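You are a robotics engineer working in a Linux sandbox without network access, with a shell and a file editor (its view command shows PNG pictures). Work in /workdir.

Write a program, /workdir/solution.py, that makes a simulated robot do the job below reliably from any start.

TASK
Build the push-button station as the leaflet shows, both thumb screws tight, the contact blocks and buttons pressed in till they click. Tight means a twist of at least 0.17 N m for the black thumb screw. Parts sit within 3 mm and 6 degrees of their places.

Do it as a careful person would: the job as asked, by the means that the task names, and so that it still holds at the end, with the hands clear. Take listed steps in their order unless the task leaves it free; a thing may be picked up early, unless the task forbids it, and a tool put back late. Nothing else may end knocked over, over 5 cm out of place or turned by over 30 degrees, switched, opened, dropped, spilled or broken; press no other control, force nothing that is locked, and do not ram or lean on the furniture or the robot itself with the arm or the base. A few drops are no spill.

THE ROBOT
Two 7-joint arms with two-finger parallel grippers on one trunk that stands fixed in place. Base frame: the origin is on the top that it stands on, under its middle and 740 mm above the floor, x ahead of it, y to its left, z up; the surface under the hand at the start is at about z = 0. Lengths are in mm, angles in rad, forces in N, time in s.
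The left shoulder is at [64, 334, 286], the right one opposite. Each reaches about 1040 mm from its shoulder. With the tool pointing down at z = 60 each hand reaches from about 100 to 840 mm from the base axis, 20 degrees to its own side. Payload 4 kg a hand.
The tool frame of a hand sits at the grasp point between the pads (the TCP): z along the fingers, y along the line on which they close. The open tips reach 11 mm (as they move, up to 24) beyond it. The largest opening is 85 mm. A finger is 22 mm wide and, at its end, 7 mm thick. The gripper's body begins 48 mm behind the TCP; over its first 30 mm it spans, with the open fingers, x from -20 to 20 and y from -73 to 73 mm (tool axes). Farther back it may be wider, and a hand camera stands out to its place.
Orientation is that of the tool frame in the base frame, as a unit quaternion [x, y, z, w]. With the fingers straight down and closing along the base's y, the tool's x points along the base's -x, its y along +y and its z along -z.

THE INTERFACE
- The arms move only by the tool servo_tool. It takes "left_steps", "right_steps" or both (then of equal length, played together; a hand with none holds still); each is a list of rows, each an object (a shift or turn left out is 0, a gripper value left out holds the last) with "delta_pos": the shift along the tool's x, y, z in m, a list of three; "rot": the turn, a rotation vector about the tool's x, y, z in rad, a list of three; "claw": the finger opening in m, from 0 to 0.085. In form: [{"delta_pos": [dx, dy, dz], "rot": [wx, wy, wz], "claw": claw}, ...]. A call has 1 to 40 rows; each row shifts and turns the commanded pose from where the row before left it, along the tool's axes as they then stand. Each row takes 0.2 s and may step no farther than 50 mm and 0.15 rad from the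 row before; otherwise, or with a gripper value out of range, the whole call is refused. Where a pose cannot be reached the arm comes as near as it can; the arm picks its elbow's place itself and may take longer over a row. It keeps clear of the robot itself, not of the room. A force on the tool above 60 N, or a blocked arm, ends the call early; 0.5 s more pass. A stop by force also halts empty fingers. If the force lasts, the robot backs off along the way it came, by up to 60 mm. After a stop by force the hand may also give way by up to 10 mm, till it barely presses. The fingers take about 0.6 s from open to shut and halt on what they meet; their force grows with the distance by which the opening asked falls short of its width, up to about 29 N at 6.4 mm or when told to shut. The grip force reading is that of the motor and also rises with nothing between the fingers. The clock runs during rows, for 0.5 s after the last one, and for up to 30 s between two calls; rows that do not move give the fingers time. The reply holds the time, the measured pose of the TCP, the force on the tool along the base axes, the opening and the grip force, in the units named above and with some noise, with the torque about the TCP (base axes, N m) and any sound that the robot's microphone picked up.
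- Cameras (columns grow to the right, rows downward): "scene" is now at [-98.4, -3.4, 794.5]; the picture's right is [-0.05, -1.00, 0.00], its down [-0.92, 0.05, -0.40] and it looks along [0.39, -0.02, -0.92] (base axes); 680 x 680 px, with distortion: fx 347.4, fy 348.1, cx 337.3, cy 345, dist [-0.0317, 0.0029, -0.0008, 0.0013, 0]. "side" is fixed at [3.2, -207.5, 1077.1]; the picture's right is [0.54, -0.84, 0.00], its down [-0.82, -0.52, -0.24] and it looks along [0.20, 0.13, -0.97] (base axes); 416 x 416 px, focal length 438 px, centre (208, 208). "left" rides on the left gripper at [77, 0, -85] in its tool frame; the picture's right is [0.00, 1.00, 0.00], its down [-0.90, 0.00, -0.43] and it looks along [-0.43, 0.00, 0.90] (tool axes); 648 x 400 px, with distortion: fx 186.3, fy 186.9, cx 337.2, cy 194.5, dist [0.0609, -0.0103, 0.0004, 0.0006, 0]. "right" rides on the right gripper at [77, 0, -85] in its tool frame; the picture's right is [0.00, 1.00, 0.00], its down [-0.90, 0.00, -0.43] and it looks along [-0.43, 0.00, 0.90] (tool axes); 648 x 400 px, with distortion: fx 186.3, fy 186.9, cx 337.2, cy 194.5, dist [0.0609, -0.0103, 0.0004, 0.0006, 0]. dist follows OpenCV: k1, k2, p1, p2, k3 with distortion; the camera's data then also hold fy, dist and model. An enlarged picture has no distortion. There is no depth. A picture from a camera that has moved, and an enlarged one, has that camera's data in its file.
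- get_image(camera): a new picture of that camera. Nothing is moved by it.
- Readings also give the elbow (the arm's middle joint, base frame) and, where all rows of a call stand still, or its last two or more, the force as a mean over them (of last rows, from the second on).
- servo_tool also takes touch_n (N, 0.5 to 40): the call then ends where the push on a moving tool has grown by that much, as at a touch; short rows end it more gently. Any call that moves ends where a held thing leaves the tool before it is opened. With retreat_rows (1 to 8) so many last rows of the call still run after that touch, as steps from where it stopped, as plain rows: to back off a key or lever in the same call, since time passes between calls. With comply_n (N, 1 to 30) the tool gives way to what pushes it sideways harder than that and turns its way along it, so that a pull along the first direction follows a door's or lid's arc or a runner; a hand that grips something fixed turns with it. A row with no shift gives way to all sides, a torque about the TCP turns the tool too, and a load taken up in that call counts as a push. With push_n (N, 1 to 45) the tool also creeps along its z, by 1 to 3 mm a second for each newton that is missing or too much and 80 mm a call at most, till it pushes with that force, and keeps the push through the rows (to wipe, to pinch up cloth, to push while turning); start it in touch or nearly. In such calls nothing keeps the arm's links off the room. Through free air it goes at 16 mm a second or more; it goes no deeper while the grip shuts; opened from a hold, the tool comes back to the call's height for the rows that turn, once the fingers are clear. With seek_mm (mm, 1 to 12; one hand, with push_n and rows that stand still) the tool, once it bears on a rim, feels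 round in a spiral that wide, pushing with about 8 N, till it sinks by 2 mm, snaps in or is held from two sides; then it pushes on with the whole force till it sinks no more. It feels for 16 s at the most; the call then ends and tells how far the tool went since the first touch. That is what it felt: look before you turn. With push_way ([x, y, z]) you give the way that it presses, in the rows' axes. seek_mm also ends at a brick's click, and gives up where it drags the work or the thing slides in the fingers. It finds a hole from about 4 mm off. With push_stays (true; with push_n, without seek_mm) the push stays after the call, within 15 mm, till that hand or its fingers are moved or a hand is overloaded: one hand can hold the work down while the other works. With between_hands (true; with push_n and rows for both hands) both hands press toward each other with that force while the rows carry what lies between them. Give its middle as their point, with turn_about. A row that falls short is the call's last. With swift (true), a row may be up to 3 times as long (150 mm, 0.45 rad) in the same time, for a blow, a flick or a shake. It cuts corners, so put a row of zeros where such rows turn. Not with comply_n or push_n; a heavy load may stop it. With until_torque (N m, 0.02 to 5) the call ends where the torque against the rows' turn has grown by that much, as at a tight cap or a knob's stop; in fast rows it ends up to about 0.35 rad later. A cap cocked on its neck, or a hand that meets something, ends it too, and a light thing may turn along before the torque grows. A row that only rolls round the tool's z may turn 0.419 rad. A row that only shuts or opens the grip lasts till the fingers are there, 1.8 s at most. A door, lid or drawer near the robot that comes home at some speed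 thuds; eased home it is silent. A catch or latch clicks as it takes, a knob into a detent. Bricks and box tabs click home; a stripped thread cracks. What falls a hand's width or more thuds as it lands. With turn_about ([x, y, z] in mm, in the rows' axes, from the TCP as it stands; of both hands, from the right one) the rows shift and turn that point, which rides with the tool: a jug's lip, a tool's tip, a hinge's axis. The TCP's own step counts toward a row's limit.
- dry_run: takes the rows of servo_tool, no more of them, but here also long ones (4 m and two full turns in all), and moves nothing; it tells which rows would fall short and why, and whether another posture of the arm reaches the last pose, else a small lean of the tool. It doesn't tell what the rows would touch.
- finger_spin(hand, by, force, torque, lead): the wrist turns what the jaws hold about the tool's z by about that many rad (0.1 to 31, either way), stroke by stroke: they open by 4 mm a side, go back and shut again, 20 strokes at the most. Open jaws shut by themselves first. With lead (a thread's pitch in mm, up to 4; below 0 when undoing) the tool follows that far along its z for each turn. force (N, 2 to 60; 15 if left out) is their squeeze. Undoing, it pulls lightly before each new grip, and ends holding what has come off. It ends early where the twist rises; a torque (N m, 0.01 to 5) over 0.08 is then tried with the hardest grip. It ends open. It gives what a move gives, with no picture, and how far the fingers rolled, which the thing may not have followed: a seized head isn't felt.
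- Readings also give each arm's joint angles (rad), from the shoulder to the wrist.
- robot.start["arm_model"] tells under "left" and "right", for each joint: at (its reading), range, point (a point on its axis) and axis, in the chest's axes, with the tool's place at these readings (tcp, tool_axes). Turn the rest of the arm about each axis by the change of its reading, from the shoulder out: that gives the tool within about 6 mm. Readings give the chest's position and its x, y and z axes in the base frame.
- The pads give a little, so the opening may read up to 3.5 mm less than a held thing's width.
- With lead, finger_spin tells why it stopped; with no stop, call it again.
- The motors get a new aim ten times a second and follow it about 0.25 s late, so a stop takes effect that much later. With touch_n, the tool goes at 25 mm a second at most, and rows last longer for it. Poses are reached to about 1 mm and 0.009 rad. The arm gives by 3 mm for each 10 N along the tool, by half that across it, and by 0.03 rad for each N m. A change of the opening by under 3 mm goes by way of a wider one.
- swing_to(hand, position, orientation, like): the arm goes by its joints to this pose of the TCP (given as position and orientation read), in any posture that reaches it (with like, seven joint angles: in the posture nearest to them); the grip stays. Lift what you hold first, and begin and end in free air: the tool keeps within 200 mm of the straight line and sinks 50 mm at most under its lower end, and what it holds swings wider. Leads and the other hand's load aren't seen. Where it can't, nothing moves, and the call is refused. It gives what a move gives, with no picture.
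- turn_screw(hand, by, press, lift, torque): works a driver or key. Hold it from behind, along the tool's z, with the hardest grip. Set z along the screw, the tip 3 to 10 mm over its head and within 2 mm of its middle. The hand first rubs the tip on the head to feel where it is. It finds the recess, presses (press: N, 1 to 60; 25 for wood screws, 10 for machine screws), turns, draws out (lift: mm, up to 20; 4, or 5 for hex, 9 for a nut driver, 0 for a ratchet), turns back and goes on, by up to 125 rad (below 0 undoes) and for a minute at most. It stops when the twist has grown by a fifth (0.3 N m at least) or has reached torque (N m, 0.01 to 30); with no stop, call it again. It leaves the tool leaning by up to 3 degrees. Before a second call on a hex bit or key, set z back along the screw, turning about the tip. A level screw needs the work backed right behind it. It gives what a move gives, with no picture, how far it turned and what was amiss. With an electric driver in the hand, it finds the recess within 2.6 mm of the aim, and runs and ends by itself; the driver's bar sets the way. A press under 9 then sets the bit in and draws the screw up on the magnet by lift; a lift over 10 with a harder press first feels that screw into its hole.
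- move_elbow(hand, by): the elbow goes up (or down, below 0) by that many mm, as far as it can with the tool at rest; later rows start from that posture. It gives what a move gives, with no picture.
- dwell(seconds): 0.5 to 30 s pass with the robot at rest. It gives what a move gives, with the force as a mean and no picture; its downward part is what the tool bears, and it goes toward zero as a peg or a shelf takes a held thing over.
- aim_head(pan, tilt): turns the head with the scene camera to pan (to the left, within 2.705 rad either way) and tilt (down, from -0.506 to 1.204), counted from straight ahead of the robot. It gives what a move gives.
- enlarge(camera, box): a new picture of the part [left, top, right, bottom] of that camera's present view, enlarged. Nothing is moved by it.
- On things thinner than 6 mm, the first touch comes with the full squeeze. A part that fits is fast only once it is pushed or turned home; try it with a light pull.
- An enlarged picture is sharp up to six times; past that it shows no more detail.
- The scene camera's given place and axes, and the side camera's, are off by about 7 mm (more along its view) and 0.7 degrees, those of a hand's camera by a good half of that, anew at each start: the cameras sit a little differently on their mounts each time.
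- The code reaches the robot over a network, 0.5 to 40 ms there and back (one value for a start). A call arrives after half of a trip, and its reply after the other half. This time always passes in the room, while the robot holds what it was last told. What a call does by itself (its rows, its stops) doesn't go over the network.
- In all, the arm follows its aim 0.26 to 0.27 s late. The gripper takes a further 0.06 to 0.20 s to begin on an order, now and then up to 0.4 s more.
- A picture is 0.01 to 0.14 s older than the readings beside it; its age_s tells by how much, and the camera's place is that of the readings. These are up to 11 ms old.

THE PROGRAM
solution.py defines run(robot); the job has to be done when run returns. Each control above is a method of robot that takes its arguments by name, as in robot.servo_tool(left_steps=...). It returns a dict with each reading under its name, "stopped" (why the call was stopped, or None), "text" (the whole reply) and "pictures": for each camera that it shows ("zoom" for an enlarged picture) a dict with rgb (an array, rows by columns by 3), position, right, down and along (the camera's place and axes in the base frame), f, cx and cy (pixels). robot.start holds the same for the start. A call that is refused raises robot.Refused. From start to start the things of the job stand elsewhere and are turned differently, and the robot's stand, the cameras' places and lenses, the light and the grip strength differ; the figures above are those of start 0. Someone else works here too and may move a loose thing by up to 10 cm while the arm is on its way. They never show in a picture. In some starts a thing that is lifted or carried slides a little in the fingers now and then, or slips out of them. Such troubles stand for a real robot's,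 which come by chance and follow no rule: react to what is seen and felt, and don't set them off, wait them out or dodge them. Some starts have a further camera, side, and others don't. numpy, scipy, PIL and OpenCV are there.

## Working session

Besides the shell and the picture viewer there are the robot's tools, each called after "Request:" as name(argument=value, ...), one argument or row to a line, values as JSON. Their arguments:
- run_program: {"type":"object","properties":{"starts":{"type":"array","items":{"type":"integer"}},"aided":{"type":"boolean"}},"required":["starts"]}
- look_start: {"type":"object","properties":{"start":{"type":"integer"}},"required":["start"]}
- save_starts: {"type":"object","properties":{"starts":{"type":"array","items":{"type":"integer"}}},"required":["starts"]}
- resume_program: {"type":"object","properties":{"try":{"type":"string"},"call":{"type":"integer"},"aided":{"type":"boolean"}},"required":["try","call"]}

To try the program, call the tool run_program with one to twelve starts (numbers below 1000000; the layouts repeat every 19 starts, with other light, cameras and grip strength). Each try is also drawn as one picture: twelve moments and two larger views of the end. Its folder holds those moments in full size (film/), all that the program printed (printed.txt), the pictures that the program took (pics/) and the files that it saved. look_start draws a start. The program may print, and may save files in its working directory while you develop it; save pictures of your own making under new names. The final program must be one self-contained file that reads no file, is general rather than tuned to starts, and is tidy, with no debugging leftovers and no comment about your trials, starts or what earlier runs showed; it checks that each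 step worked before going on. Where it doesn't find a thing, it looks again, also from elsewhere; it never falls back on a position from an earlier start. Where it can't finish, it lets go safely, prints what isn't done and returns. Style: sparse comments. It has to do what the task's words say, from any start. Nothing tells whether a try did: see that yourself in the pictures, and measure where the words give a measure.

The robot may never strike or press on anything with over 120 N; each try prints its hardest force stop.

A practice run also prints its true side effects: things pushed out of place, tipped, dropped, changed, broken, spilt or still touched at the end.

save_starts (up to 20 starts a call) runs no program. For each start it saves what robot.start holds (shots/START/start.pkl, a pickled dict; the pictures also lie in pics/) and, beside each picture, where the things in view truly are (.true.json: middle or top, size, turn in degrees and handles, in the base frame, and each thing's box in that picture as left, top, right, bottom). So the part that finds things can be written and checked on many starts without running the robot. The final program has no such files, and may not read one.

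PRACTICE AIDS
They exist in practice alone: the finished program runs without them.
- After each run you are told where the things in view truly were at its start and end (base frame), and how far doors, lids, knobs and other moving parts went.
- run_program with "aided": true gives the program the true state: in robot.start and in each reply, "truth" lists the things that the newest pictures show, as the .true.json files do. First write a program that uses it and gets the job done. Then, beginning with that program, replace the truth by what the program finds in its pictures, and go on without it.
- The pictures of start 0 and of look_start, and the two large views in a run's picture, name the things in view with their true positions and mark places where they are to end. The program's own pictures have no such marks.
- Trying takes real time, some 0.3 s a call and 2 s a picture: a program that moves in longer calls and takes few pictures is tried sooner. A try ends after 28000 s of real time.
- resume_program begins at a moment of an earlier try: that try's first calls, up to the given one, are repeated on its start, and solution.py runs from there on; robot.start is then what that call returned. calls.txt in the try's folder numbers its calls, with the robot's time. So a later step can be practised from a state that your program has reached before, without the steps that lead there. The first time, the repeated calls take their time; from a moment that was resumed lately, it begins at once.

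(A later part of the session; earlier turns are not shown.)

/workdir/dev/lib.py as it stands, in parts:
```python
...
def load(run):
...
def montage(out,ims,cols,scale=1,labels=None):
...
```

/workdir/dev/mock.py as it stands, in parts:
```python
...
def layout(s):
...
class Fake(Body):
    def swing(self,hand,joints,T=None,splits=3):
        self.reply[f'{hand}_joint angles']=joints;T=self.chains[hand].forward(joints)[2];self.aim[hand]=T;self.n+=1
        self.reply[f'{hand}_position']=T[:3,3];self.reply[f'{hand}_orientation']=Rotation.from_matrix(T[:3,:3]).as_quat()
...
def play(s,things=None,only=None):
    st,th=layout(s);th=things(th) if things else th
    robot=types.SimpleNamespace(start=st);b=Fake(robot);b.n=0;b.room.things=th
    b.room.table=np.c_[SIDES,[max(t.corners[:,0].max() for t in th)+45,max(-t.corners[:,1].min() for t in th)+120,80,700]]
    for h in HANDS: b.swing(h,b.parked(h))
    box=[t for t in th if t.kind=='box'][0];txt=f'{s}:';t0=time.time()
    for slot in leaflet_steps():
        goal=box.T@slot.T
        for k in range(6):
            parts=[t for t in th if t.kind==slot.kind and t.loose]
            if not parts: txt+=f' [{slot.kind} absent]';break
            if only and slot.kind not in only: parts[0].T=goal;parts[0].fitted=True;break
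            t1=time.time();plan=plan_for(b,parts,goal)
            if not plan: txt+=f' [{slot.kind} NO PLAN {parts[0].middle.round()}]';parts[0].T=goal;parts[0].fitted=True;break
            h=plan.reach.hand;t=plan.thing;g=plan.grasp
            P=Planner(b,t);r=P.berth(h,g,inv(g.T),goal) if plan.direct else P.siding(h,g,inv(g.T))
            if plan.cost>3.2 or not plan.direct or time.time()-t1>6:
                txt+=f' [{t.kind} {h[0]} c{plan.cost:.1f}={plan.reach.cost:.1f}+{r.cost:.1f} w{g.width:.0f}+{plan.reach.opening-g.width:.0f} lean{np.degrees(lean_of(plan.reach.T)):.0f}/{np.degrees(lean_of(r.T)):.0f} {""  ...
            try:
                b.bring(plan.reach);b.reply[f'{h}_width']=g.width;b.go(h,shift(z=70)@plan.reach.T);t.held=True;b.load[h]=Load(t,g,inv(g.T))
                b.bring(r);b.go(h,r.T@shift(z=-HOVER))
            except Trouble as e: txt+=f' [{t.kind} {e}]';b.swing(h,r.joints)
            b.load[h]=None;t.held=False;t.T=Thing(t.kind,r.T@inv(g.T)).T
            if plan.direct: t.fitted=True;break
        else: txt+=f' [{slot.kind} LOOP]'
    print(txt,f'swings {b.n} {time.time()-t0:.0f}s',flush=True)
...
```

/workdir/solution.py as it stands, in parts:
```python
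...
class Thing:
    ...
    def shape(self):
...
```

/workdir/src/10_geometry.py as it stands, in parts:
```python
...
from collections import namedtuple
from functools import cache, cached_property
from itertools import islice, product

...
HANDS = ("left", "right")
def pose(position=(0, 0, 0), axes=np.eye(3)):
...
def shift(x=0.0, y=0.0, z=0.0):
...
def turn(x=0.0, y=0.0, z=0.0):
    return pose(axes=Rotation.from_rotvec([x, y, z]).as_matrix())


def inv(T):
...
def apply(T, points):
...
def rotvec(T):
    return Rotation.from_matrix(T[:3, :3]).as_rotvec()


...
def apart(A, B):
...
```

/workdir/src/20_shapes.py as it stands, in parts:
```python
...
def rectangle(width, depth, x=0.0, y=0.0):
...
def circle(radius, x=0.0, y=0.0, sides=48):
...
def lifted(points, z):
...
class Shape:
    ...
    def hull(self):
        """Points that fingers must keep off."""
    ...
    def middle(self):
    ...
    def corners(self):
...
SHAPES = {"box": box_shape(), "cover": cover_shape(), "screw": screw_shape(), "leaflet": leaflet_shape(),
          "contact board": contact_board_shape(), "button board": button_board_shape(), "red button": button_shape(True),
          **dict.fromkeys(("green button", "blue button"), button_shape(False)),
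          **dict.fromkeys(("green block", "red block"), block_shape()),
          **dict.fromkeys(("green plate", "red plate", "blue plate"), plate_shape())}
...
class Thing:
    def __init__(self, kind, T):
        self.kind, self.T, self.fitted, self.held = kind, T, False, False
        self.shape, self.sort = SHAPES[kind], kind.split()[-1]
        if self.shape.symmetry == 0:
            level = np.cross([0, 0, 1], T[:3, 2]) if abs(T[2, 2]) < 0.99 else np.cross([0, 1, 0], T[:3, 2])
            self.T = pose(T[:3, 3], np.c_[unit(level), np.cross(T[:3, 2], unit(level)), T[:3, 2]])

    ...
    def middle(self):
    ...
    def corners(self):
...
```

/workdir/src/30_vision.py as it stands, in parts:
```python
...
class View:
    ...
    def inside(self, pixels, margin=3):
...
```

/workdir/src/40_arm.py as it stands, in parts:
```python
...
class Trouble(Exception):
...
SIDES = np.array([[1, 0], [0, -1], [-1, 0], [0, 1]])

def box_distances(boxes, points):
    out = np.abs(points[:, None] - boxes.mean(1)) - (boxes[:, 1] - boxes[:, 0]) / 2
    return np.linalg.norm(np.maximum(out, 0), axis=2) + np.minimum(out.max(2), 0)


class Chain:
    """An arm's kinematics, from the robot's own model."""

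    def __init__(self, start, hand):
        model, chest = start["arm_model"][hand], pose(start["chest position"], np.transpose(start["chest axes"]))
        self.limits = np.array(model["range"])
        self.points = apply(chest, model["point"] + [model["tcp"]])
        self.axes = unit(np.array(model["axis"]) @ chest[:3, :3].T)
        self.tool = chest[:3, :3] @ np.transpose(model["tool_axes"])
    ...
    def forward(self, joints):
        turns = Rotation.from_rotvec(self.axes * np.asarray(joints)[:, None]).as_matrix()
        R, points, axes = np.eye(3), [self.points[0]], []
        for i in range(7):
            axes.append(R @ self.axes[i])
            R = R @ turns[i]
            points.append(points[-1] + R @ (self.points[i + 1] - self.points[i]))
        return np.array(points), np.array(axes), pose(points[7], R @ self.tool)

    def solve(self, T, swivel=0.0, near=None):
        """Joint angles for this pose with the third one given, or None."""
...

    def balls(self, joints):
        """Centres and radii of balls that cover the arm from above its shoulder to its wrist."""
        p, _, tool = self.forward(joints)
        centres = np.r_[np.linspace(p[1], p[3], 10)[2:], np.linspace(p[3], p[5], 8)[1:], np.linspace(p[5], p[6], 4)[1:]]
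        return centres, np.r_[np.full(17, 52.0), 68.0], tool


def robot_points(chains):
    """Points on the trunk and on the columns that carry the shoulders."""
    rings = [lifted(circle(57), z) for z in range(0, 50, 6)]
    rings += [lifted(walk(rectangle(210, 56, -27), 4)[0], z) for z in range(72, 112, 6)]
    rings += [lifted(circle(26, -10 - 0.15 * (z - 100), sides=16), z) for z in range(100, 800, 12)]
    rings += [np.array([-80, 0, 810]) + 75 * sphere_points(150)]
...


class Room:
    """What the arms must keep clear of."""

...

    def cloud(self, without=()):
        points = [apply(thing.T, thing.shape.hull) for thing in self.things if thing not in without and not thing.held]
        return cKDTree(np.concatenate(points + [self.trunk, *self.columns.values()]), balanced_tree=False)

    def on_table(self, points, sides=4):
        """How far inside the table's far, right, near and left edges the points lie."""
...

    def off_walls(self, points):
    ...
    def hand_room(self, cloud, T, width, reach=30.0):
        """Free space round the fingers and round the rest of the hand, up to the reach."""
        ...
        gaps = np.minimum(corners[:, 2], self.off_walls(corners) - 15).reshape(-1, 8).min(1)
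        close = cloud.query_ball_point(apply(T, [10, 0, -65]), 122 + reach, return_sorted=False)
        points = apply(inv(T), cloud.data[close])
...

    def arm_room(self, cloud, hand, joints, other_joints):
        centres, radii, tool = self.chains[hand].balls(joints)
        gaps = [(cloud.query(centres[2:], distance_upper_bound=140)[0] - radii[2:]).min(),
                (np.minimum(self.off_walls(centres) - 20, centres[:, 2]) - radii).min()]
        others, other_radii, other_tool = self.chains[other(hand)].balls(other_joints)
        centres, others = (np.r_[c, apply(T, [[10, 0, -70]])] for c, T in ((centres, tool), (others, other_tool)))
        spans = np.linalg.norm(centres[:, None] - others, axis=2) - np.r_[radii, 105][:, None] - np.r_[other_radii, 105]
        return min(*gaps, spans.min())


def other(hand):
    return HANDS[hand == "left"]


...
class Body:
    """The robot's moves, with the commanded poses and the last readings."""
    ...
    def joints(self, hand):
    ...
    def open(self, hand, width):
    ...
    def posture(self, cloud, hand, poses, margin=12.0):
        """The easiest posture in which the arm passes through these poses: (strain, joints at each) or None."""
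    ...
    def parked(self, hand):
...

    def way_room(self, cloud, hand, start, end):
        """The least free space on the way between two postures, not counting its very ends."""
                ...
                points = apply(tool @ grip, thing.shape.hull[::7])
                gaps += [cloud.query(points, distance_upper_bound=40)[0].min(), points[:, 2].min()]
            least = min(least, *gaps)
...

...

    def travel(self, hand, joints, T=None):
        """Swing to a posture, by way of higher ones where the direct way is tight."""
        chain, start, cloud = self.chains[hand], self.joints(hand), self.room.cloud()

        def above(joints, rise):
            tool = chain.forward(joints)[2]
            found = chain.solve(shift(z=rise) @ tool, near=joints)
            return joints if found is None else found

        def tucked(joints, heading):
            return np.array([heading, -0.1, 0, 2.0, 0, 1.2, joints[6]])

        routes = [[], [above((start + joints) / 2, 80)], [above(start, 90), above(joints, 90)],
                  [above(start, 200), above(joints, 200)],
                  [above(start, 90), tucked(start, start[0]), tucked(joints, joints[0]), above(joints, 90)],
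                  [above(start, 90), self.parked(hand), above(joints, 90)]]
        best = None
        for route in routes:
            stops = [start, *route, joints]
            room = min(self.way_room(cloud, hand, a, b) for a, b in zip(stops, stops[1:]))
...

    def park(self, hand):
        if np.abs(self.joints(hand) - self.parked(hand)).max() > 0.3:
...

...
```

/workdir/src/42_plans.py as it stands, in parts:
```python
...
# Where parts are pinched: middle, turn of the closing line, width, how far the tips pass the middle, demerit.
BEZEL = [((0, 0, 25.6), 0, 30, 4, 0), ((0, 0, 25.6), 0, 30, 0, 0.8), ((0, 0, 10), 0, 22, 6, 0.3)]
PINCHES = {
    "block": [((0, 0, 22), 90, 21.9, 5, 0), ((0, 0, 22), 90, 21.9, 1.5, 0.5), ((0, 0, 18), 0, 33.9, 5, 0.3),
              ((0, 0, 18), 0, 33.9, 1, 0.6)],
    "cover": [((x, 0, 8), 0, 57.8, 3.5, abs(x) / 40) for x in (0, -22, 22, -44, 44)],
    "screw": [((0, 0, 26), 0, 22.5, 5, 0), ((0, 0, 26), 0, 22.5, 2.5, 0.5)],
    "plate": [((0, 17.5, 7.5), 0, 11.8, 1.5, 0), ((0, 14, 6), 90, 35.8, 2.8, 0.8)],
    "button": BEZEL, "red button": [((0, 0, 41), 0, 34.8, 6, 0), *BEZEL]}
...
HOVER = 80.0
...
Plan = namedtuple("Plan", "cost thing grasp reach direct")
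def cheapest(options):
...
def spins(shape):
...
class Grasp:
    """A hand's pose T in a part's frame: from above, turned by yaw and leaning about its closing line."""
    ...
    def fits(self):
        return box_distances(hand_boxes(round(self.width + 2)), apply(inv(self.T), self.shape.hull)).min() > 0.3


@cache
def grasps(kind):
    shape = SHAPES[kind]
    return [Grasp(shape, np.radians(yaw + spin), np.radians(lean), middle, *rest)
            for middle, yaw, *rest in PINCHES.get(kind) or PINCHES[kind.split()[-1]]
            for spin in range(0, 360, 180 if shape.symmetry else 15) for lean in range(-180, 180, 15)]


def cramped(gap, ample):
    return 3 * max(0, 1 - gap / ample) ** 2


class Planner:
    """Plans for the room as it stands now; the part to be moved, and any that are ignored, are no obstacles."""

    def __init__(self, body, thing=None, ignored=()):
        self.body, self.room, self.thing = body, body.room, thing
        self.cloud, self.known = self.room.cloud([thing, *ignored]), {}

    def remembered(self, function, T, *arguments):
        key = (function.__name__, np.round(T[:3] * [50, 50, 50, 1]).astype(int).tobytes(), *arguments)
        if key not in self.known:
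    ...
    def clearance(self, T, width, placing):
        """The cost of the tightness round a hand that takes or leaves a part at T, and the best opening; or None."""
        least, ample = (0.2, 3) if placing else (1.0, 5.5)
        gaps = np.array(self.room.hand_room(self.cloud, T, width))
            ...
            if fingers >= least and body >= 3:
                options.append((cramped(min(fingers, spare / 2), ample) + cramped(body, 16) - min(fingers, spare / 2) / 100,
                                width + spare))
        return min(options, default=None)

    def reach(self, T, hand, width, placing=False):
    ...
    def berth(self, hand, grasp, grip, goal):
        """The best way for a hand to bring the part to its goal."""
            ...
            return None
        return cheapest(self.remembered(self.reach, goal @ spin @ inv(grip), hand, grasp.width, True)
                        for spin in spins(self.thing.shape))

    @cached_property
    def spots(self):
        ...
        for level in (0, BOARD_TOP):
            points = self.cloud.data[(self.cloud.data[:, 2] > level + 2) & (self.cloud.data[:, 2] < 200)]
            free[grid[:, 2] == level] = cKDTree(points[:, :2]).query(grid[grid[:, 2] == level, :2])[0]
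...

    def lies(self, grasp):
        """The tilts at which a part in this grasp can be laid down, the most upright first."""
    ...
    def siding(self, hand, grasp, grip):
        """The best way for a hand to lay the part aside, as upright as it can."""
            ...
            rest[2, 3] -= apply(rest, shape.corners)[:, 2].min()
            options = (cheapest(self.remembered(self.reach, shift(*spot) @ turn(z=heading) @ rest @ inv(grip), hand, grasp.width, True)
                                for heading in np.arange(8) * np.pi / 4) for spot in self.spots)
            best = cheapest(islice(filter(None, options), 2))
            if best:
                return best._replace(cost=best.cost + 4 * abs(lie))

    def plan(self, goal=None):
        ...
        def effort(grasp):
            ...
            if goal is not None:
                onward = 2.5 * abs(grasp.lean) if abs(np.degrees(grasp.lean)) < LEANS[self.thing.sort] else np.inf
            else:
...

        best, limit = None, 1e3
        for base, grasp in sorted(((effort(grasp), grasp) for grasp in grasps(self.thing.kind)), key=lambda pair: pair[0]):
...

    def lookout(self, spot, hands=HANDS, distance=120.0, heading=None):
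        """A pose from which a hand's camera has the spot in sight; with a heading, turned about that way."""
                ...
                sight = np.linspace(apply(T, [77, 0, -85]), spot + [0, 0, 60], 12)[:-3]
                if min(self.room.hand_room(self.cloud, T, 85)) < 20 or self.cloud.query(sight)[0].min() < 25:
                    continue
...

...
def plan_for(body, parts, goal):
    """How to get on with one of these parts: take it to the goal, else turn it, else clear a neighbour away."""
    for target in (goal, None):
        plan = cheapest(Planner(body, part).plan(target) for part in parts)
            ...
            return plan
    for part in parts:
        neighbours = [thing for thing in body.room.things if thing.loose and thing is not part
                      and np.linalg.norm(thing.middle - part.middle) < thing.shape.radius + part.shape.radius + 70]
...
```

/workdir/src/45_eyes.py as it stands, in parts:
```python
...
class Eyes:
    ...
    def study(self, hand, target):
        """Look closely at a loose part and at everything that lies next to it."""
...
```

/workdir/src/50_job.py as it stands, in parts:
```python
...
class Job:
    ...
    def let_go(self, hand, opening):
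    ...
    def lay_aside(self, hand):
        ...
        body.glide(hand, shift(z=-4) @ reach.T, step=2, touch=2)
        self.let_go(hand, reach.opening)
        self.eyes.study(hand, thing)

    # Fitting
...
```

```bash
cd /workdir; python3 - <<'E'
p='src/10_geometry.py';s=open(p).read()
s=s.replace("return pose(axes=Rotation.from_rotvec([x, y, z]).as_matrix())","return pose(axes=cv2.Rodrigues(np.array([x, y, z], float))[0])")
s=s.replace("    return Rotation.from_matrix(T[:3, :3]).as_rotvec()\n",'''    sine = np.array([T[2, 1] - T[1, 2], T[0, 2] - T[2, 0], T[1, 0] - T[0, 1]]) / 2
    size, cosine = np.sqrt(sine @ sine), (T[0, 0] + T[1, 1] + T[2, 2] - 1) / 2
    if cosine < -0.9:
        return Rotation.from_matrix(T[:3, :3]).as_rotvec()
    return sine * np.arctan2(size, cosine) / max(size, 1e-12)
''')
open(p,'w').write(s)

p='src/40_arm.py';s=open(p).read()
old=s[s.index("def box_distances"):s.index("class Chain")]
s=s.replace(old,'''def box_distances(boxes, points):
    """For each box, how far the nearest of the points (3 x N) is; zero if one lies inside."""
    middles, halves = np.float32(boxes.mean(1).T[..., None]), np.float32((boxes[:, 1] - boxes[:, 0]).T[..., None] / 2)
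    squares = sum(np.maximum(np.abs(axis - middle) - half, 0) ** 2 for axis, middle, half in zip(points, middles, halves))
    return np.sqrt(squares.min(1, initial=1e6))


''')
old=s[s.index("    def cloud(self"):s.index("    def on_table")]
s=s.replace(old,'''    def cloud(self, without=()):
        points = [apply(thing.T, thing.shape.hull) for thing in self.things if thing not in without and not thing.held]
        return Cloud(np.concatenate(points + [self.trunk, *self.columns.values()]))

''')
s=s.replace('''class Room:''','''class Cloud:
    def __init__(self, points):
        self.points, self.columns = points, np.float32(points.T).copy()
        self.tree = cKDTree(points[np.unique(np.round(points / 5), axis=0, return_index=True)[1]])

    def distances(self, points, limit):
        """Roughly how far these points are from the cloud, or infinity beyond the limit."""
        return self.tree.query(points, eps=0.02, distance_upper_bound=limit)[0]

    def within(self, T, low, high):
        """The points (3 x N) inside a box in the frame T."""
        x, y, z = local = np.float32(T[:3, :3].T) @ self.columns - np.float32(T[:3, 3] @ T[:3, :3])[:, None]
        return local[:, (x > low[0]) & (x < high[0]) & (y > low[1]) & (y < high[1]) & (z > low[2]) & (z < high[2])]


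class Room:''')
old=s[s.index("        close = cloud.query_ball_point"):s.index("    def arm_room")]
s=s.replace(old,'''        points = cloud.within(T, (-57 - reach, -78 - reach, -150 - reach), (101 + reach, 78 + reach, 25 + reach))
        ahead = points[:, points[2] > -100 - reach]
        gaps[:8] = np.minimum(gaps[:8], box_distances(boxes[1:8:2], np.abs(ahead) * [[1], [1], [0]] + ahead * [[0], [0], [1]]).repeat(2))
        gaps[8:] = np.minimum(gaps[8:], box_distances(boxes[8:], points[:, points[2] < reach - 82]))
        return min(gaps[:4].min(), reach), min(gaps[4:].min(), reach)

''')
s=s.replace('''        ahead = points[:, points[2] > -100 - reach]
        gaps[:8] = np.minimum(gaps[:8], box_distances(boxes[1:8:2], np.abs(ahead) * [[1], [1], [0]] + ahead * [[0], [0], [1]]).repeat(2))
        gaps[8:] = np.minimum(gaps[8:], box_distances(boxes[8:], points[:, points[2] < reach - 82]))
''','''        gaps[8:] = np.minimum(gaps[8:], box_distances(boxes[8:], points[:, points[2] < reach - 82]))
        points = points[:, np.abs(points[0]) < 20 + reach]
        points[1] = np.abs(points[1])
        gaps[:8] = np.minimum(gaps[:8], box_distances(boxes[1:8:2], points).repeat(2))
''')
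old=s[s.index("    def arm_room"):s.index("def other(hand)")]
s=s.replace(old,'''    def arm_room(self, cloud, hand, joints, other_joints):
        centres, radii = self.chains[hand].balls(tuple(joints))
        others, other_radii = self.chains[other(hand)].balls(tuple(other_joints))
        spans = np.linalg.norm(centres[:, None] - others, axis=2) - radii[:, None] - other_radii
        centres, radii = centres[:-1], radii[:-1]
        return min((cloud.distances(centres[2:], 100) - radii[2:]).min(), spans.min(),
                   (np.minimum(self.off_walls(centres) - 20, centres[:, 2]) - radii).min())


''')
old=s[s.index("    def balls"):s.index("def robot_points")]
s=s.replace(old,'''    @lru_cache(8)
    def balls(self, joints):
        """Centres and radii of balls that cover the arm from above its shoulder on; the last one is the hand."""
        p, _, tool = self.forward(joints)
        centres = [p[a] + np.arange(first, count + 1)[:, None] / count * (p[b] - p[a])
                   for a, b, first, count in ((1, 3, 2, 9), (3, 5, 1, 7), (5, 6, 1, 3))]
        return np.concatenate(centres + [apply(tool, [[10, 0, -70]])]), np.r_[np.full(17, 52.0), 68, 105]


''')
s=s.replace('''        turns = Rotation.from_rotvec(self.axes * np.asarray(joints)[:, None]).as_matrix()
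        R, points, axes = np.eye(3), [self.points[0]], []
        for i in range(7):
            axes.append(R @ self.axes[i])
            R = R @ turns[i]
            points.append(points[-1] + R @ (self.points[i + 1] - self.points[i]))
        return np.array(points), np.array(axes), pose(points[7], R @ self.tool)
''','''        turns = np.array(list(accumulate((cv2.Rodrigues(v)[0] for v in self.axes * np.asarray(joints)[:, None]), np.dot)))
        links = (turns @ (self.points[1:] - self.points[:-1])[..., None])[..., 0]
        points = np.concatenate([self.points[:1], links]).cumsum(0)
        return points, (turns @ self.axes[..., None])[..., 0], pose(points[7], turns[6] @ self.tool)
''')
s=s.replace("gaps += [cloud.query(points, distance_upper_bound=40)[0].min(), points[:, 2].min()]","gaps += [cloud.distances(points, 40).min() - 3, points[:, 2].min()]")
open(p,'w').write(s)
p='src/10_geometry.py';s=open(p).read()
s=s.replace("from functools import cache, cached_property\nfrom itertools import islice, product","from functools import cache, cached_property, lru_cache\nfrom itertools import accumulate, islice, product")
open(p,'w').write(s)

p='src/42_plans.py';s=open(p).read()
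s=s.replace("apply(inv(self.T), self.shape.hull)).min()","apply(inv(self.T), self.shape.hull).T).min()")
s=s.replace('''            points = self.cloud.data[(self.cloud.data[:, 2] > level + 2) & (self.cloud.data[:, 2] < 200)]''','''            points = self.cloud.points[(self.cloud.points[:, 2] > level + 2) & (self.cloud.points[:, 2] < 200)]''')
s=s.replace("self.cloud.query(sight)[0].min() < 25","self.cloud.distances(sight, 40).min() < 25")
s=s.replace('''BEZEL = [((0, 0, 25.6), 0, 30, 4, 0), ((0, 0, 25.6), 0, 30, 0, 0.8), ((0, 0, 10), 0, 22, 6, 0.3)]''',
'''BEZEL = [((0, 0, 25.6), 0, 30, 3.5, 0), ((0, 0, 25.6), 0, 30, -1, 0.3), ((0, 0, 11), 0, 22, 6, 0.3), ((0, 0, 11), 0, 22, 2.5, 0.6)]''')
s=s.replace('''    "plate": [((0, 17.5, 7.5), 0, 11.8, 1.5, 0), ((0, 14, 6), 90, 35.8, 2.8, 0.8)],''',
'''    "plate": [*(((x, 17.5, 7.5), 0, 11.8, 1.5, abs(x) / 20) for x in (0, -9, 9)),
              ((0, 14, 6), 90, 35.8, 3, 0.8), ((0, 3, 4), 90, 35.8, 1.5, 1.2), ((0, -9, 4), 90, 35.8, 1.5, 1.5)],''')
s=s.replace('''def cramped(gap, ample):
    return 3 * max(0, 1 - gap / ample) ** 2
''','''def cramped(gap, ample):
    return ample ** 0.5 * max(0, 1 - gap / ample) ** 2


def good_enough(options):
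    """The first option that costs next to nothing, else the cheapest."""
    best = None
    for option in options:
        best = cheapest([best, option])
        if best and best.cost < 0.1:
            break
    return best
''')
s=s.replace("least, ample = (0.2, 3) if placing else (1.0, 5.5)","least, ample = (0.2, 2.5) if placing else (1.0, 6)")
s=s.replace('''                options.append((cramped(min(fingers, spare / 2), ample) + cramped(body, 16) - min(fingers, spare / 2) / 100,
                                width + spare))
        return min(options, default=None)
''','''                options.append((cramped(min(fingers, spare / 2), ample) + cramped(body, 14), width + spare))
                if fingers >= min(spare / 2, ample):
                    break
        return min(options, default=None)
''')
s=s.replace('''        return cheapest(self.remembered(self.reach, goal @ spin @ inv(grip), hand, grasp.width, True)
                        for spin in spins(self.thing.shape))
''','''        poses = sorted((goal @ spin @ inv(grip) for spin in spins(self.thing.shape)),
                       key=lambda T: -np.trace(T[:3, :3].T @ self.body.aim[hand][:3, :3]))
        return good_enough(self.remembered(self.reach, T, hand, grasp.width, True) for T in poses)
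''')
s=s.replace('''            options = (cheapest(self.remembered(self.reach, shift(*spot) @ turn(z=heading) @ rest @ inv(grip), hand, grasp.width, True)
                                for heading in np.arange(8) * np.pi / 4) for spot in self.spots)
            best = cheapest(islice(filter(None, options), 2))
''','''            best = good_enough(islice(filter(None, (
                self.remembered(self.reach, shift(*spot) @ turn(z=heading) @ rest @ inv(grip), hand, grasp.width, True)
                for spot in self.spots for heading in np.arange(8) * np.pi / 4)), 10))
''')
s=s.replace("onward = 2.5 * abs(grasp.lean) if","onward = 2.5 * abs(grasp.lean) + 0.8 * (grasp.lean != 0) if")
old=s[s.index("        best, limit = None, 1e3"):s.index("    def lookout")]
s=s.replace(old,'''        def detour(hand, grasp):
            length, angle = apart(self.body.aim[hand], self.thing.T @ grasp.T @ shift(z=-HOVER))
            return 0.4 * min(1, length / 60 + angle / 0.5) + angle / 20 + length / 2000

        options = [(base + detour(hand, grasp), hand, grasp) for grasp in grasps(self.thing.kind)
                   if (base := effort(grasp)) < np.inf for hand in HANDS]
        best, limit = None, np.inf
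        for base, hand, grasp in sorted(options, key=lambda option: option[0]):
            if base > limit:
                break
            T = self.thing.T @ grasp.T
            room = self.remembered(self.clearance, T, grasp.width, False) if grasp.fits else None
            reach = room and base + room[0] < (best.cost if best else np.inf) and self.reach(T, hand, grasp.width)
            if not reach or best and base + reach.cost > best.cost:
                continue
            onward = self.siding(hand, grasp, inv(grasp.T)) if goal is None else self.berth(hand, grasp, inv(grasp.T), goal)
            if onward:
                best = cheapest([best, Plan(base + reach.cost + onward.cost, self.thing, grasp, reach, goal is not None)])
                limit = min(limit, base + 1.5, base + reach.cost + min(onward.cost, 0.9) - 0.1)
        return best

''')
s=s.replace("return best._replace(cost=best.cost + 4 * abs(lie))","return best._replace(cost=best.cost + 4 * (abs(lie) - abs(self.lies(grasp)[0])))")
open(p,'w').write(s)
E
(timeout 560 python3 dev/mock.py all 0 2 4 6 8 10 12 14 16 18 > v/m0.txt 2>&1 &) ; timeout 500 python3 dev/mock.py all 1 3 5 7 9 11 13 15 17 ; sleep 20; cat v/m0.txt
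```

```text
1: [red plate l c5.3=1.5+0.7 w36+6 lean15/15  1s] swings 63 20s
3: [green block l c3.5=1.4+0.7 w22+22 lean0/0  1s] [red block r c4.4=1.9+0.1 w22+22 lean15/15  1s] [green block r c1.7=0.0+0.0 w34+22 lean30/30 ASIDE 0 1s] [green plate NO PLAN [ 199. -381.   22.]] [red plate r c3.6=1.1+1.0 w36+6 lean15/15 ASIDE 0 2s] swings 72 24s
5: swings 58 15s
7: [green block r c3.4=0.0+1.2 w22+22 lean15/15  1s] swings 56 15s
9: [green block l c3.6=0.1+0.6 w34+14 lean30/60 ASIDE 0 3s] [blue button l c10.3=1.4+0.5 w30+6 lean45/53 ASIDE 82 1s] [blue button l c5.4=0.6+0.6 w30+22 lean52/30  1s] swings 77 20s
11: [red block r c1.2=0.0+0.0 w34+22 lean5/30 ASIDE 0 1s] swings 57 17s
13: swings 59 17s
15: [screw r c5.2=0.7+0.0 w22+6 lean23/45  0s] swings 59 14s
17: [red plate r c3.6=0.9+1.0 w36+6 lean15/15 ASIDE 0 2s] [blue button l c3.9=0.5+0.4 w30+22 lean15/15  4s] [blue button no free way for the left arm] swings 67 20s
0: [red plate r c6.8=1.8+1.1 w36+6 lean15/15  1s] swings 63 19s
2: swings 61 16s
4: [green block l c4.3=0.8+1.2 w22+9 lean15/15  1s] [red plate r c4.2=1.5+1.0 w36+22 lean15/15 ASIDE 0 2s] swings 59 21s
6: swings 59 14s
8: [red block r c1.4=0.0+0.0 w34+22 lean15/15 ASIDE 0 1s] swings 58 17s
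10: [screw r c6.0=0.0+0.0 w22+22 lean30/36 ASIDE 66 1s] [green block r c2.9=0.1+0.0 w34+14 lean30/60 ASIDE 0 2s] [green block l c4.3=0.8+1.2 w22+22 lean15/15  1s] [screw l c4.1=0.0+0.0 w22+22 lean6/60  1s] [red plate r c6.6=1.7+1.1 w36+6 lean15/15  1s] swings 66 20s
12: [red plate l c6.1=2.1+1.0 w36+6 lean15/15  1s] swings 54 15s
14: [green block r c3.7=0.0+1.2 w22+22 lean15/15  1s] swings 58 18s
16: [green block l c4.1=0.9+1.6 w22+14 lean27/0  1s] [green block l c2.2=0.6+0.0 w22+9 lean39/30 ASIDE 0 1s] [green block no free way for the right arm] [cover NO PLAN [232. 502.   6.]] [screw l c1.9=0.0+1.1 w22+22 lean0/0  6s] [screw no free way for the right arm] [screw no free way for the right arm] [green plate no free way for the right arm] [red plate no free way for the right arm] [blue plate no free way for the right arm] [green button no free way for the left arm] [blue button no free way for the left arm] [red button no free way for the right arm] swings 32 18s
18: [green block r c4.1=0.0+1.6 w22+22 lean15/15  1s] [red button r c2.4=0.4+0.0 w35+22 lean23/60 ASIDE 0 1s] swings 63 13s
```

```bash
cd /workdir; cat > dev/dbg1.py <<'E'
import sys;A=sys.argv[1:];sys.argv=['x']
exec(open('/workdir/dev/mock.py').read())
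def dbg(s,kind,maxlean=0):
    st,th=layout(s);b=Fake(types.SimpleNamespace(start=st));b.n=0;b.room.things=th
    b.room.table=np.c_[SIDES,[max(t.corners[:,0].max() for t in th)+45,max(-t.corners[:,1].min() for t in th)+120,80,700]]
    for h in HANDS: b.swing(h,b.parked(h))
    t=[t for t in th if t.kind==kind][0];P=Planner(b,t)
    print(s,kind,t.middle.round(),[(u.kind,(u.middle-t.middle).round()) for u in th if u.loose and u is not t and np.linalg.norm(u.middle-t.middle)<95+t.shape.radius])
    for g in grasps(kind):
        if abs(g.lean)<=np.radians(maxlean)+.01 and g.fits:
            T=t.T@g.T;o=[]
            for h in HANDS:
                p=b.posture(P.cloud,h,[T@shift(z=-80),T,shift(z=70)@T],6);q=b.chains[h].solve(T)
                o.append(None if p is None else round(p[0],1));o.append(None if q is None else round(b.room.arm_room(P.cloud,h,q,b.parked(other(h)))))
            print('  ',g.width,round(np.degrees(g.yaw)),round(np.degrees(g.lean)),g.demerit,np.round(b.room.hand_room(P.cloud,T,g.width+6),1),np.round(b.room.hand_room(P.cloud,T@shift(z=-80),g.width+6),1),P.clearance(T,g.width,False),o)
if A: dbg(int(A[0]),A[1],int(A[2]))
E
python3 dev/dbg1.py 0 "red plate" 0; python3 dev/dbg1.py 3 "green plate" 0;  python3 dev/dbg1.py 16 "cover" 0
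```

```text
0 red plate [ 255. -389.   22.] [('green plate', array([-1., 68.,  0.])), ('blue button', array([59., 16.,  5.]))]
   11.8 0 0 0.0 [ 4.3 18.1] [30. 30.] (0.6123724356957945, 17.8) [None, None, None, None]
   11.8 180 0 0.0 [ 4.3 18.1] [30. 30.] (0.6123724356957945, 17.8) [None, None, None, None]
   11.8 0 0 0.45 [ 3.3 18.1] [30. 30.] (0.6123724356957945, 17.8) [None, None, None, None]
   11.8 180 0 0.45 [ 3.3 18.1] [30. 30.] (0.6123724356957945, 17.8) [None, None, None, None]
   11.8 0 0 0.45 [ 6.3 18.1] [30. 30.] (np.float64(0.005109098932461849), 25.8) [None, None, None, None]
   11.8 180 0 0.45 [ 6.3 18.1] [30. 30.] (np.float64(0.005109098932461849), 25.8) [None, None, None, None]
   35.8 90 0 0.8 [ 5.6 23.8] [30. 30.] (np.float64(0.477624627156892), 44.8) [None, None, None, None]
   35.8 270 0 0.8 [ 5.6 23.8] [30. 30.] (np.float64(0.477624627156892), 44.8) [None, None, None, None]
   35.8 90 0 1.2 [ 5.2 30. ] [30. 30.] (np.float64(0.6653403767047137), 41.8) [None, None, None, None]
   35.8 270 0 1.2 [ 5.2 30. ] [30. 30.] (np.float64(0.6653403767047137), 41.8) [None, None, None, None]
   35.8 90 0 1.5 [ 5.2 30. ] [30. 30.] (np.float64(0.6653403767047137), 41.8) [None, None, None, None]
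   35.8 270 0 1.5 [ 5.2 30. ] [30. 30.] (np.float64(0.6653403767047137), 41.8) [None, None, None, None]
3 green plate [ 199. -381.   22.] [('red plate', array([  5., -67.,   0.])), ('blue plate', array([-6., 68.,  0.]))]
   11.8 0 0 0.0 [ 6.3 30. ] [30. 30.] (0.0, 33.8) [None, None, None, None]
   11.8 180 0 0.0 [ 6.3 30. ] [30. 30.] (0.0, 33.8) [None, None, None, None]
   11.8 0 0 0.45 [ 6.3 30. ] [30. 30.] (0.0, 33.8) [None, 43, None, None]
   11.8 180 0 0.45 [ 6.3 30. ] [30. 30.] (0.0, 33.8) [None, 43, None, None]
   11.8 0 0 0.45 [ 6.3 30. ] [30. 30.] (0.0, 33.8) [None, None, None, None]
   11.8 180 0 0.45 [ 6.3 30. ] [30. 30.] (0.0, 33.8) [None, None, None, None]
   35.8 90 0 0.8 [ 4.8 12.1] [30.  11.4] (np.float64(0.650621810377205), 44.8) [None, None, None, None]
   35.8 270 0 0.8 [ 4.8 30. ] [30. 30.] (np.float64(0.524972770131039), 44.8) [None, None, None, None]
   35.8 90 0 1.2 [4.4 6.3] [30.   4.4] (np.float64(2.4762370265487865), 41.8) [None, None, None, None]
   35.8 270 0 1.2 [ 4.4 30. ] [30. 30.] (np.float64(0.7309801331564103), 41.8) [None, None, None, None]
   35.8 90 0 1.5 [4.4 4.5] [30.  0.] None [None, None, None, None]
   35.8 270 0 1.5 [ 4.4 27.5] [30.  25.4] (np.float64(0.7309801331564103), 41.8) [None, None, None, None]
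16 cover [232. 502.   6.] [('green block', array([ -74., -135.,   17.])), ('screw', array([ 74., -89.,  20.]))]
   57.8 0 0 0.0 [ 0.  19.5] [30. 30.] None [None, None, None, None]
   57.8 180 0 0.0 [ 0.  19.5] [30. 30.] None [None, None, None, None]
   57.8 0 0 0.55 [ 0.  19.5] [30. 30.] None [None, None, None, None]
   57.8 180 0 0.55 [ 0.  19.5] [30. 30.] None [None, None, None, None]
   57.8 0 0 0.55 [ 0.  19.5] [30. 30.] None [np.float64(1.1), 98, None, None]
   57.8 180 0 0.55 [ 0.  19.5] [30. 30.] None [np.float64(0.9), 98, None, None]
   57.8 0 0 1.1 [ 0.  19.5] [30. 30.] None [None, None, None, None]
   57.8 180 0 1.1 [ 0.  19.5] [30. 30.] None [None, None, None, None]
   57.8 0 0 1.1 [ 0.  15.6] [30. 30.] None [np.float64(0.7), 98, None, None]
   57.8 180 0 1.1 [ 0.  15.6] [30. 30.] None [np.float64(0.4), 98, None, None]
```

```bash
cd /workdir; cat > dev/top.py <<'E'
import sys;A=sys.argv[1:];sys.argv=['x']
exec(open('/workdir/dev/mock.py').read())
ims=[]
for s in map(int,A):
    st,th=layout(s);im=np.full((520,1150,3),255,np.uint8)
    px=lambda p:np.c_[575-p[:,1],560-p[:,0]].round().astype(np.int32)
    for t in sorted(th,key=lambda t:-t.shape.radius):
        c={'green':(0,150,0),'red':(220,0,0),'blue':(0,0,220),'box':(200,170,0),'cover':(120,120,120)}.get(t.kind.split()[0],(0,0,0))
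        for o,lo,hi,_ in t.shape.solids: cv2.polylines(im,[px(apply(t.T,lifted(o,hi)))],True,c,1,cv2.LINE_AA)
    for y in(334,-334):
        for r in (56,240): cv2.circle(im,(575-y,560-64),r,(150,150,255),1,cv2.LINE_AA)
    ims.append(im)
    c=[t for t in th if t.kind=='cover'][0];b=[t for t in th if t.kind=='contact board'][0]
    print(s,apply(inv(b.T)@c.T,lifted(rectangle(196,58),8)).round(1).tolist())
montage('v/a.png',ims,2,.7,A)
ch=Chain(st,'left');print(ch.points,ch.limits[3])
E
python3 dev/top.py 16 3 0 9 17 15
```

```text
16 [[-126.4, -136.0, 7.5], [-119.6, 59.9, 7.5], [-177.6, 62.0, 7.5], [-184.4, -133.9, 7.5]]
3 [[65.1, 91.4, 17.5], [-125.1, 138.8, 17.5], [-139.1, 82.6, 17.5], [51.1, 35.2, 17.5]]
0 [[-136.2, -183.3, 7.5], [59.1, -200.4, 7.5], [64.2, -142.7, 7.5], [-131.1, -125.6, 7.5]]
9 [[189.0, 112.9, 31.5], [-4.0, 133.2, 4.2], [-10.1, 75.5, 4.2], [182.9, 55.2, 31.5]]
17 [[-183.3, 81.5, 37.5], [9.0, 64.7, 3.4], [14.1, 122.4, 3.4], [-178.2, 139.3, 37.5]]
15 [[-155.4, 15.9, 17.5], [14.4, 113.9, 17.5], [-14.6, 164.1, 17.5], [-184.4, 66.1, 17.5]]
[[  59.87  330.02  157.6 ]
 [  59.9   335.44  285.9 ]
 [  59.83  341.74  496.24]
 [  59.82  335.42  706.66]
 [  59.77  328.97  915.08]
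 [  59.79  328.87 1021.01]
 [  59.81  328.63 1188.51]
 [  59.87  328.65 1330.51]] [0.03 2.53]
```

View /workdir/v/a.png

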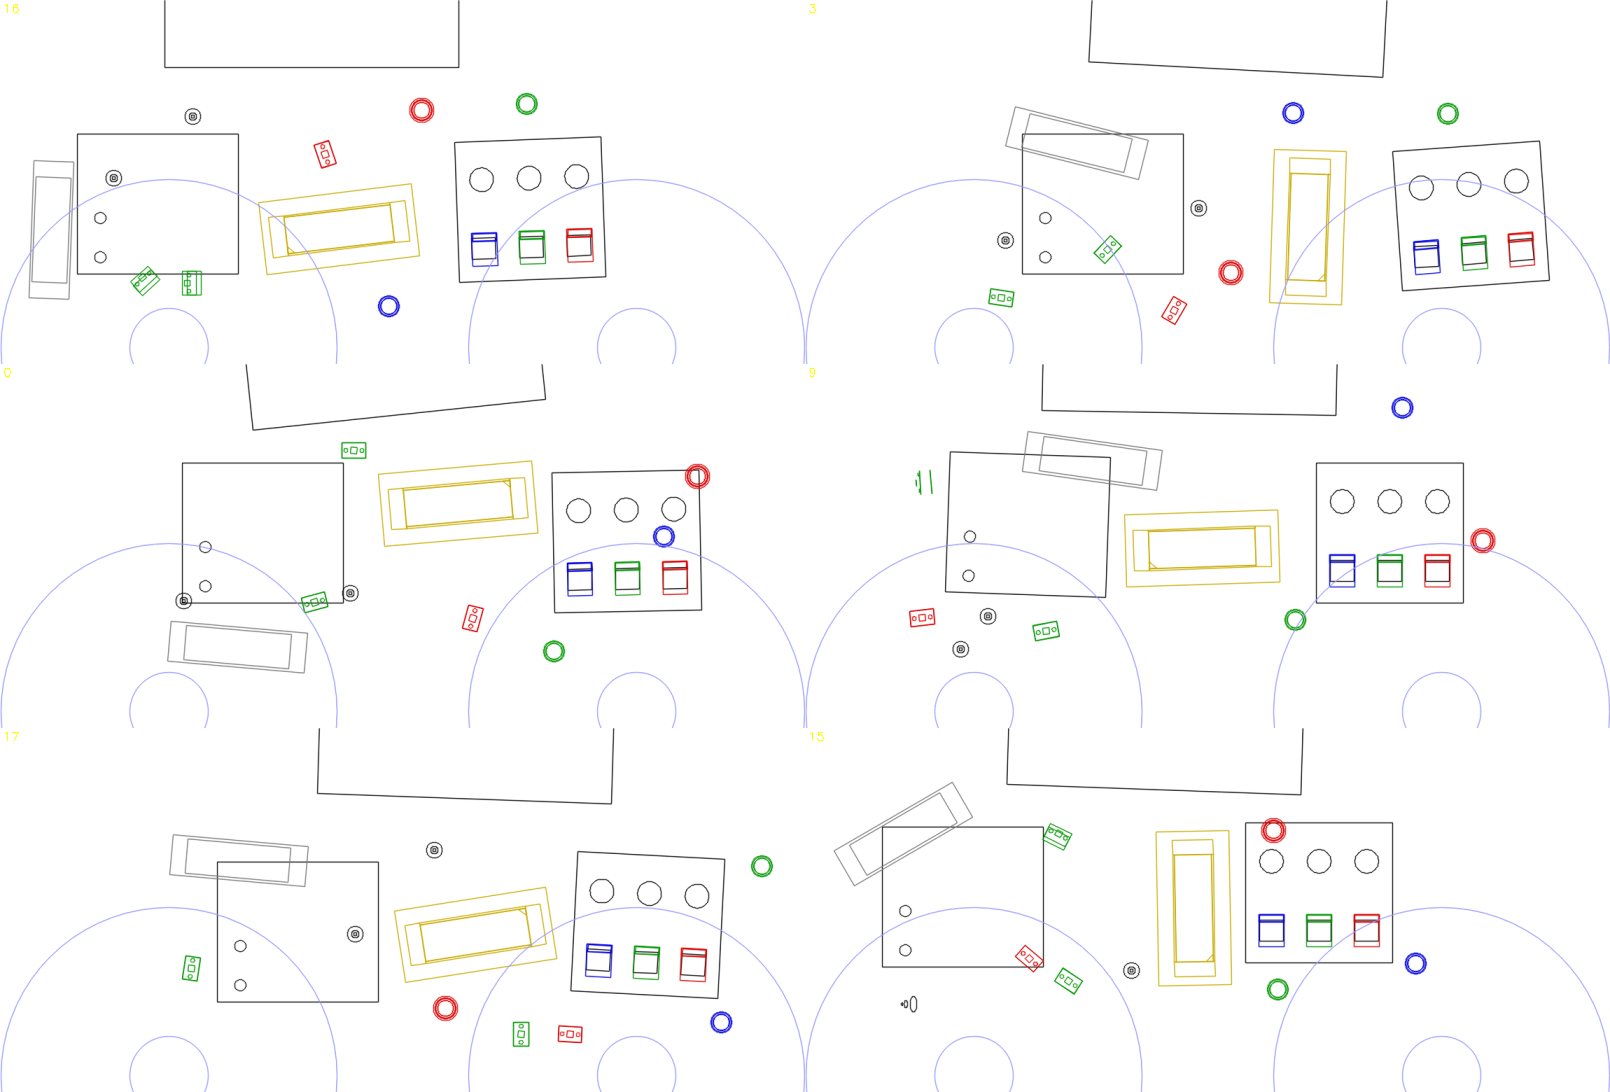

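```bash
cd /workdir; python3 - <<'E'
p='src/40_arm.py';s=open(p).read()
old=s[s.index("    def way_room"):s.index("    def swing")]
s=s.replace(old,'''    def free_space(self, cloud, hand, joints):
        tool = self.chains[hand].forward(joints)[2]
        gaps = [*self.room.hand_room(cloud, tool, self.width(hand)),
                self.room.arm_room(cloud, hand, joints, self.joints(other(hand))) + 10]
        if self.load[hand]:
            thing, _, grip = self.load[hand]
            points = apply(tool @ grip, thing.shape.hull[::7])
            gaps += [cloud.distances(points, 40).min() - 3, points[:, 2].min()]
        return min(gaps)

    def way_room(self, cloud, hand, stops):
        """The least free space on a way through these postures."""
        least = np.inf
        for start, end in zip(stops, stops[1:]):
            for part in np.linspace(0, 1, int(np.abs(end - start).max() / 0.04) + 3)[1:]:
                least = min(least, self.free_space(cloud, hand, start + part * (end - start)))
                if least <= 0:
                    return least
        return least

    def ways(self, cloud, hand, start, end):
        """Ways between two postures, the simplest first."""
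        chain = self.chains[hand]

        def moved(joints, offset):
            found = chain.solve(shift(*offset) @ chain.forward(joints)[2], near=joints)
            return joints if found is None else found

        def freer(joints):
            options = [moved(joints, offset) for offset in (*lifted(circle(110, sides=8), 40), *lifted(circle(60, sides=8), 0))]
            return max(options, key=lambda option: self.free_space(cloud, hand, option) + 3 * self.way_room(cloud, hand, [joints, option]))

        def tucked(joints):
            return np.array([joints[0], -0.1, 0, 2.0, 0, 1.2, joints[6]])

        def vias(a, b):
            yield []
            yield [moved((a + b) / 2, (0, 0, 80))]
            a_high, b_high = moved(a, (0, 0, 90)), moved(b, (0, 0, 90))
            yield from ([a_high], [b_high], [a_high, b_high], [moved(a, (0, 0, 200)), moved(b, (0, 0, 200))],
                        [a_high, tucked(a), tucked(b), b_high], [a_high, self.parked(hand), b_high])

        yield from ([start, *via, end] for via in vias(start, end))
        a, b = freer(start), freer(end)
        yield from ([start, a, *via, b, end] for via in vias(a, b))

''')
old=s[s.index("    def travel"):s.index("    def park(")]
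s=s.replace(old,'''    def travel(self, hand, joints, T=None):
        """Swing to a posture, by way of others where the direct way is tight."""
        start, cloud = self.joints(hand), self.room.cloud()
        enough = min(22, *(max(self.free_space(cloud, hand, end) - 1, 3) for end in (start, joints)))
        best, best_room = None, 0
        for way in self.ways(cloud, hand, start, joints):
            room = self.way_room(cloud, hand, way)
            if room > best_room + 2:
                best, best_room = way, room
            if best_room >= enough:
                break
        if not best:
            raise Trouble(f"there is no free way for the {hand} arm")
        for stop in best[1:-1]:
            if np.abs(stop - self.joints(hand)).max() > 0.05:
                self.swing(hand, stop)
        self.swing(hand, joints, T)

''')
open(p,'w').write(s)

p='src/42_plans.py';s=open(p).read()
s=s.replace('''for x in (0, -22, 22, -44, 44)],''','''for x in (0, -22, 22, -44, 44, -64, 64, -82, 82)],''')
old=s[s.index("@cache\ndef grasps"):s.index("def cramped")]
s=s.replace(old,'''@cache
def grasps(kind):
    """On flat parts, a leaning hand stays back so that the fingers' corners go no deeper."""
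    shape, sort = SHAPES[kind], kind.split()[-1]
    leans = np.radians([*range(-180, 180, 15), -7.5, 7.5, -22.5, 22.5])
    return [Grasp(shape, np.radians(yaw + spin), lean, middle, width,
                  depth - (sort in ("plate", "cover") and abs(lean) < 0.6) * 11 * abs(np.tan(lean)), demerit)
            for middle, yaw, width, depth, demerit in PINCHES.get(kind) or PINCHES[sort]
            for spin in range(0, 360, 180 if shape.symmetry else 15) for lean in leans
            if width > 20 or abs(lean) < 0.2]


''')
s=s.replace("onward = 2.5 * abs(grasp.lean) + 0.8 * (grasp.lean != 0) if","onward = 2.5 * abs(grasp.lean) + 0.6 * (grasp.lean != 0) if")
old=s[s.index("    for target in (goal, None):"):s.index("    for part in parts:\n        neighbours")]
s=s.replace(old,'''    plan = cheapest(Planner(body, part).plan(goal) for part in parts)
    if not plan or plan.cost > 3:
        aside = cheapest(Planner(body, part).plan() for part in parts if not (plan and part.shifted))
        plan = cheapest([plan, aside and aside._replace(cost=aside.cost + 2.2)])
    if plan:
        return plan
''')
open(p,'w').write(s)
p='src/20_shapes.py';s=open(p).read()
s=s.replace("self.kind, self.T, self.fitted, self.held = kind, T, False, False","self.kind, self.T = kind, T\n        self.fitted = self.held = self.shifted = False")
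open(p,'w').write(s)
p='src/50_job.py';s=open(p).read()
s=s.replace('''        self.let_go(hand, reach.opening)
        self.eyes.study(hand, thing)''','''        self.let_go(hand, reach.opening)
        thing.shifted = True
        self.eyes.study(hand, thing)''')
open(p,'w').write(s)
p='dev/mock.py';s=open(p).read()
s=s.replace("            if plan.direct: t.fitted=True;break","            t.shifted=True\n            if plan.direct: t.fitted=True;break").replace("if plan.cost>3.2 or","if plan.cost>3 or")
open(p,'w').write(s)
E
(timeout 560 python3 dev/mock.py all 0 2 4 6 8 10 12 14 16 18 > v/m0.txt 2>&1 &) ; timeout 500 python3 dev/mock.py all 1 3 5 7 9 11 13 15 17 ; sleep 25; cat v/m0.txt
```

```text
1: swings 60 24s
3: [red block l c3.3=0.1+0.0 w22+22 lean22/22 ASIDE 0 2s] [green block r c4.1=0.3+0.0 w34+22 lean22/22 ASIDE 0 1s] [red plate r c3.4=0.4+0.1 w36+14 lean15/15  2s] swings 84 34s
5: swings 57 13s
7: swings 56 11s
9: [green block l c5.8=0.1+0.6 w34+14 lean30/60 ASIDE 0 2s] [blue button l c12.5=1.4+0.5 w30+6 lean45/53 ASIDE 82 1s] [blue button l c4.8=0.7+0.0 w30+22 lean60/22  1s] swings 71 18s
11: [red block r c3.3=0.0+0.0 w34+22 lean3/22 ASIDE 0 1s] swings 57 11s
13: swings 66 13s
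15: [screw r c5.0=0.7+0.0 w22+6 lean23/45  1s] swings 56 12s
17: [red plate l c3.2=0.0+1.2 w12+22 lean8/8  1s] [blue button r c3.0=0.3+0.0 w30+22 lean22/23  8s] swings 62 22s
0: swings 61 24s
2: swings 61 21s
4: [green block r c3.0=0.2+1.0 w22+9 lean8/8  2s] swings 53 20s
6: swings 61 12s
8: [red block r c3.6=0.0+0.0 w34+22 lean15/15 ASIDE 0 0s] swings 58 12s
10: [screw r c6.0=0.0+0.0 w22+22 lean30/36 ASIDE 66 1s] [green block r c5.1=0.1+0.0 w34+14 lean30/60 ASIDE 0 2s] [green block l c4.1=0.8+1.2 w22+22 lean15/15  1s] [screw l c3.9=0.0+0.0 w22+22 lean6/60  1s] swings 63 16s
12: swings 52 9s
14: swings 58 13s
16: [green block l c4.1=0.9+1.6 w22+14 lean27/0  4s] [green block l c4.4=0.6+0.0 w22+9 lean39/30 ASIDE 0 1s] [cover l c6.5=1.7+0.2 w58+22 lean30/30 ASIDE 0 1s] [cover there is no free way for the right arm] [screw there is no free way for the right arm] [green plate there is no free way for the right arm] [red plate there is no free way for the right arm] [blue plate there is no free way for the right arm] [green button there is no free way for the left arm] [blue button there is no free way for the right arm] [red button there is no free way for the right arm] swings 47 25s
18: [red button r c4.6=0.4+0.0 w35+22 lean23/60 ASIDE 0 2s] swings 63 18s
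```

```bash
cd /workdir; cat > dev/dbg2.py <<'E'
import sys;A=sys.argv[1:];sys.argv=['x']
exec(open('/workdir/dev/mock.py').read())
old=Body.travel
def travel(self,hand,joints,T=None):
    try: old(self,hand,joints,T)
    except Trouble:
        c=self.room.cloud()
        for q in (self.joints(hand),joints):
            tool=self.chains[hand].forward(q)[2]
            print(hand,q,tool[:3,3],tool[:3,2],self.room.hand_room(c,tool,self.width(hand)),self.room.arm_room(c,hand,q,self.joints(other(hand))),self.free_space(c,hand,q),self.load[hand] and self.load[hand].thing.kind,self.joints(other(hand)))
        for w in self.ways(c,hand,self.joints(hand),joints): print([round(self.way_room(c,hand,[a,b])) for a,b in zip(w,w[1:])],end=' ')
        raise SystemExit
Body.travel=travel
play(int(A[0]))
E
python3 dev/dbg2.py 16
```

```text
right [ 0.  -0.3  0.   1.3  0.   1.3  0. ] [ 430.79 -328.6   651.37] [ 0.75 -0.   -0.67] (np.float64(9.823930720112685), np.float64(-10.676728497085094)) -6.129382743743292 -10.676728497085094 None [-0.5 -0.3  0.   1.3  0.   1.3  0. ]
right [ 0.11  0.61  0.    1.72 -0.    0.81 -1.68] [ 524.95 -278.    103.84] [ 0. -0. -1.] (30.0, np.float64(16.430427766296418)) 8.930752661753047 16.430427766296418 None [-0.5 -0.3  0.   1.3  0.   1.3  0. ]
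[-11] [-11, -5] [-11, -11] [-11, 16] [-11, -11, 16] [-11, -11, 16] [-11, -11, -11, -4, 16] [-11, -11, -11, 16] [-5, -2, 16] [-5, -1, -10, 16] [-5, 8, -2, 16] [-5, 3, 26, 16] [-5, 8, 3, 26, 16] [-5, 8, 9, 17, 16] [-5, 8, 0, -1, 5, 26, 16] [-5, 8, -5, -9, 26, 16] 
```

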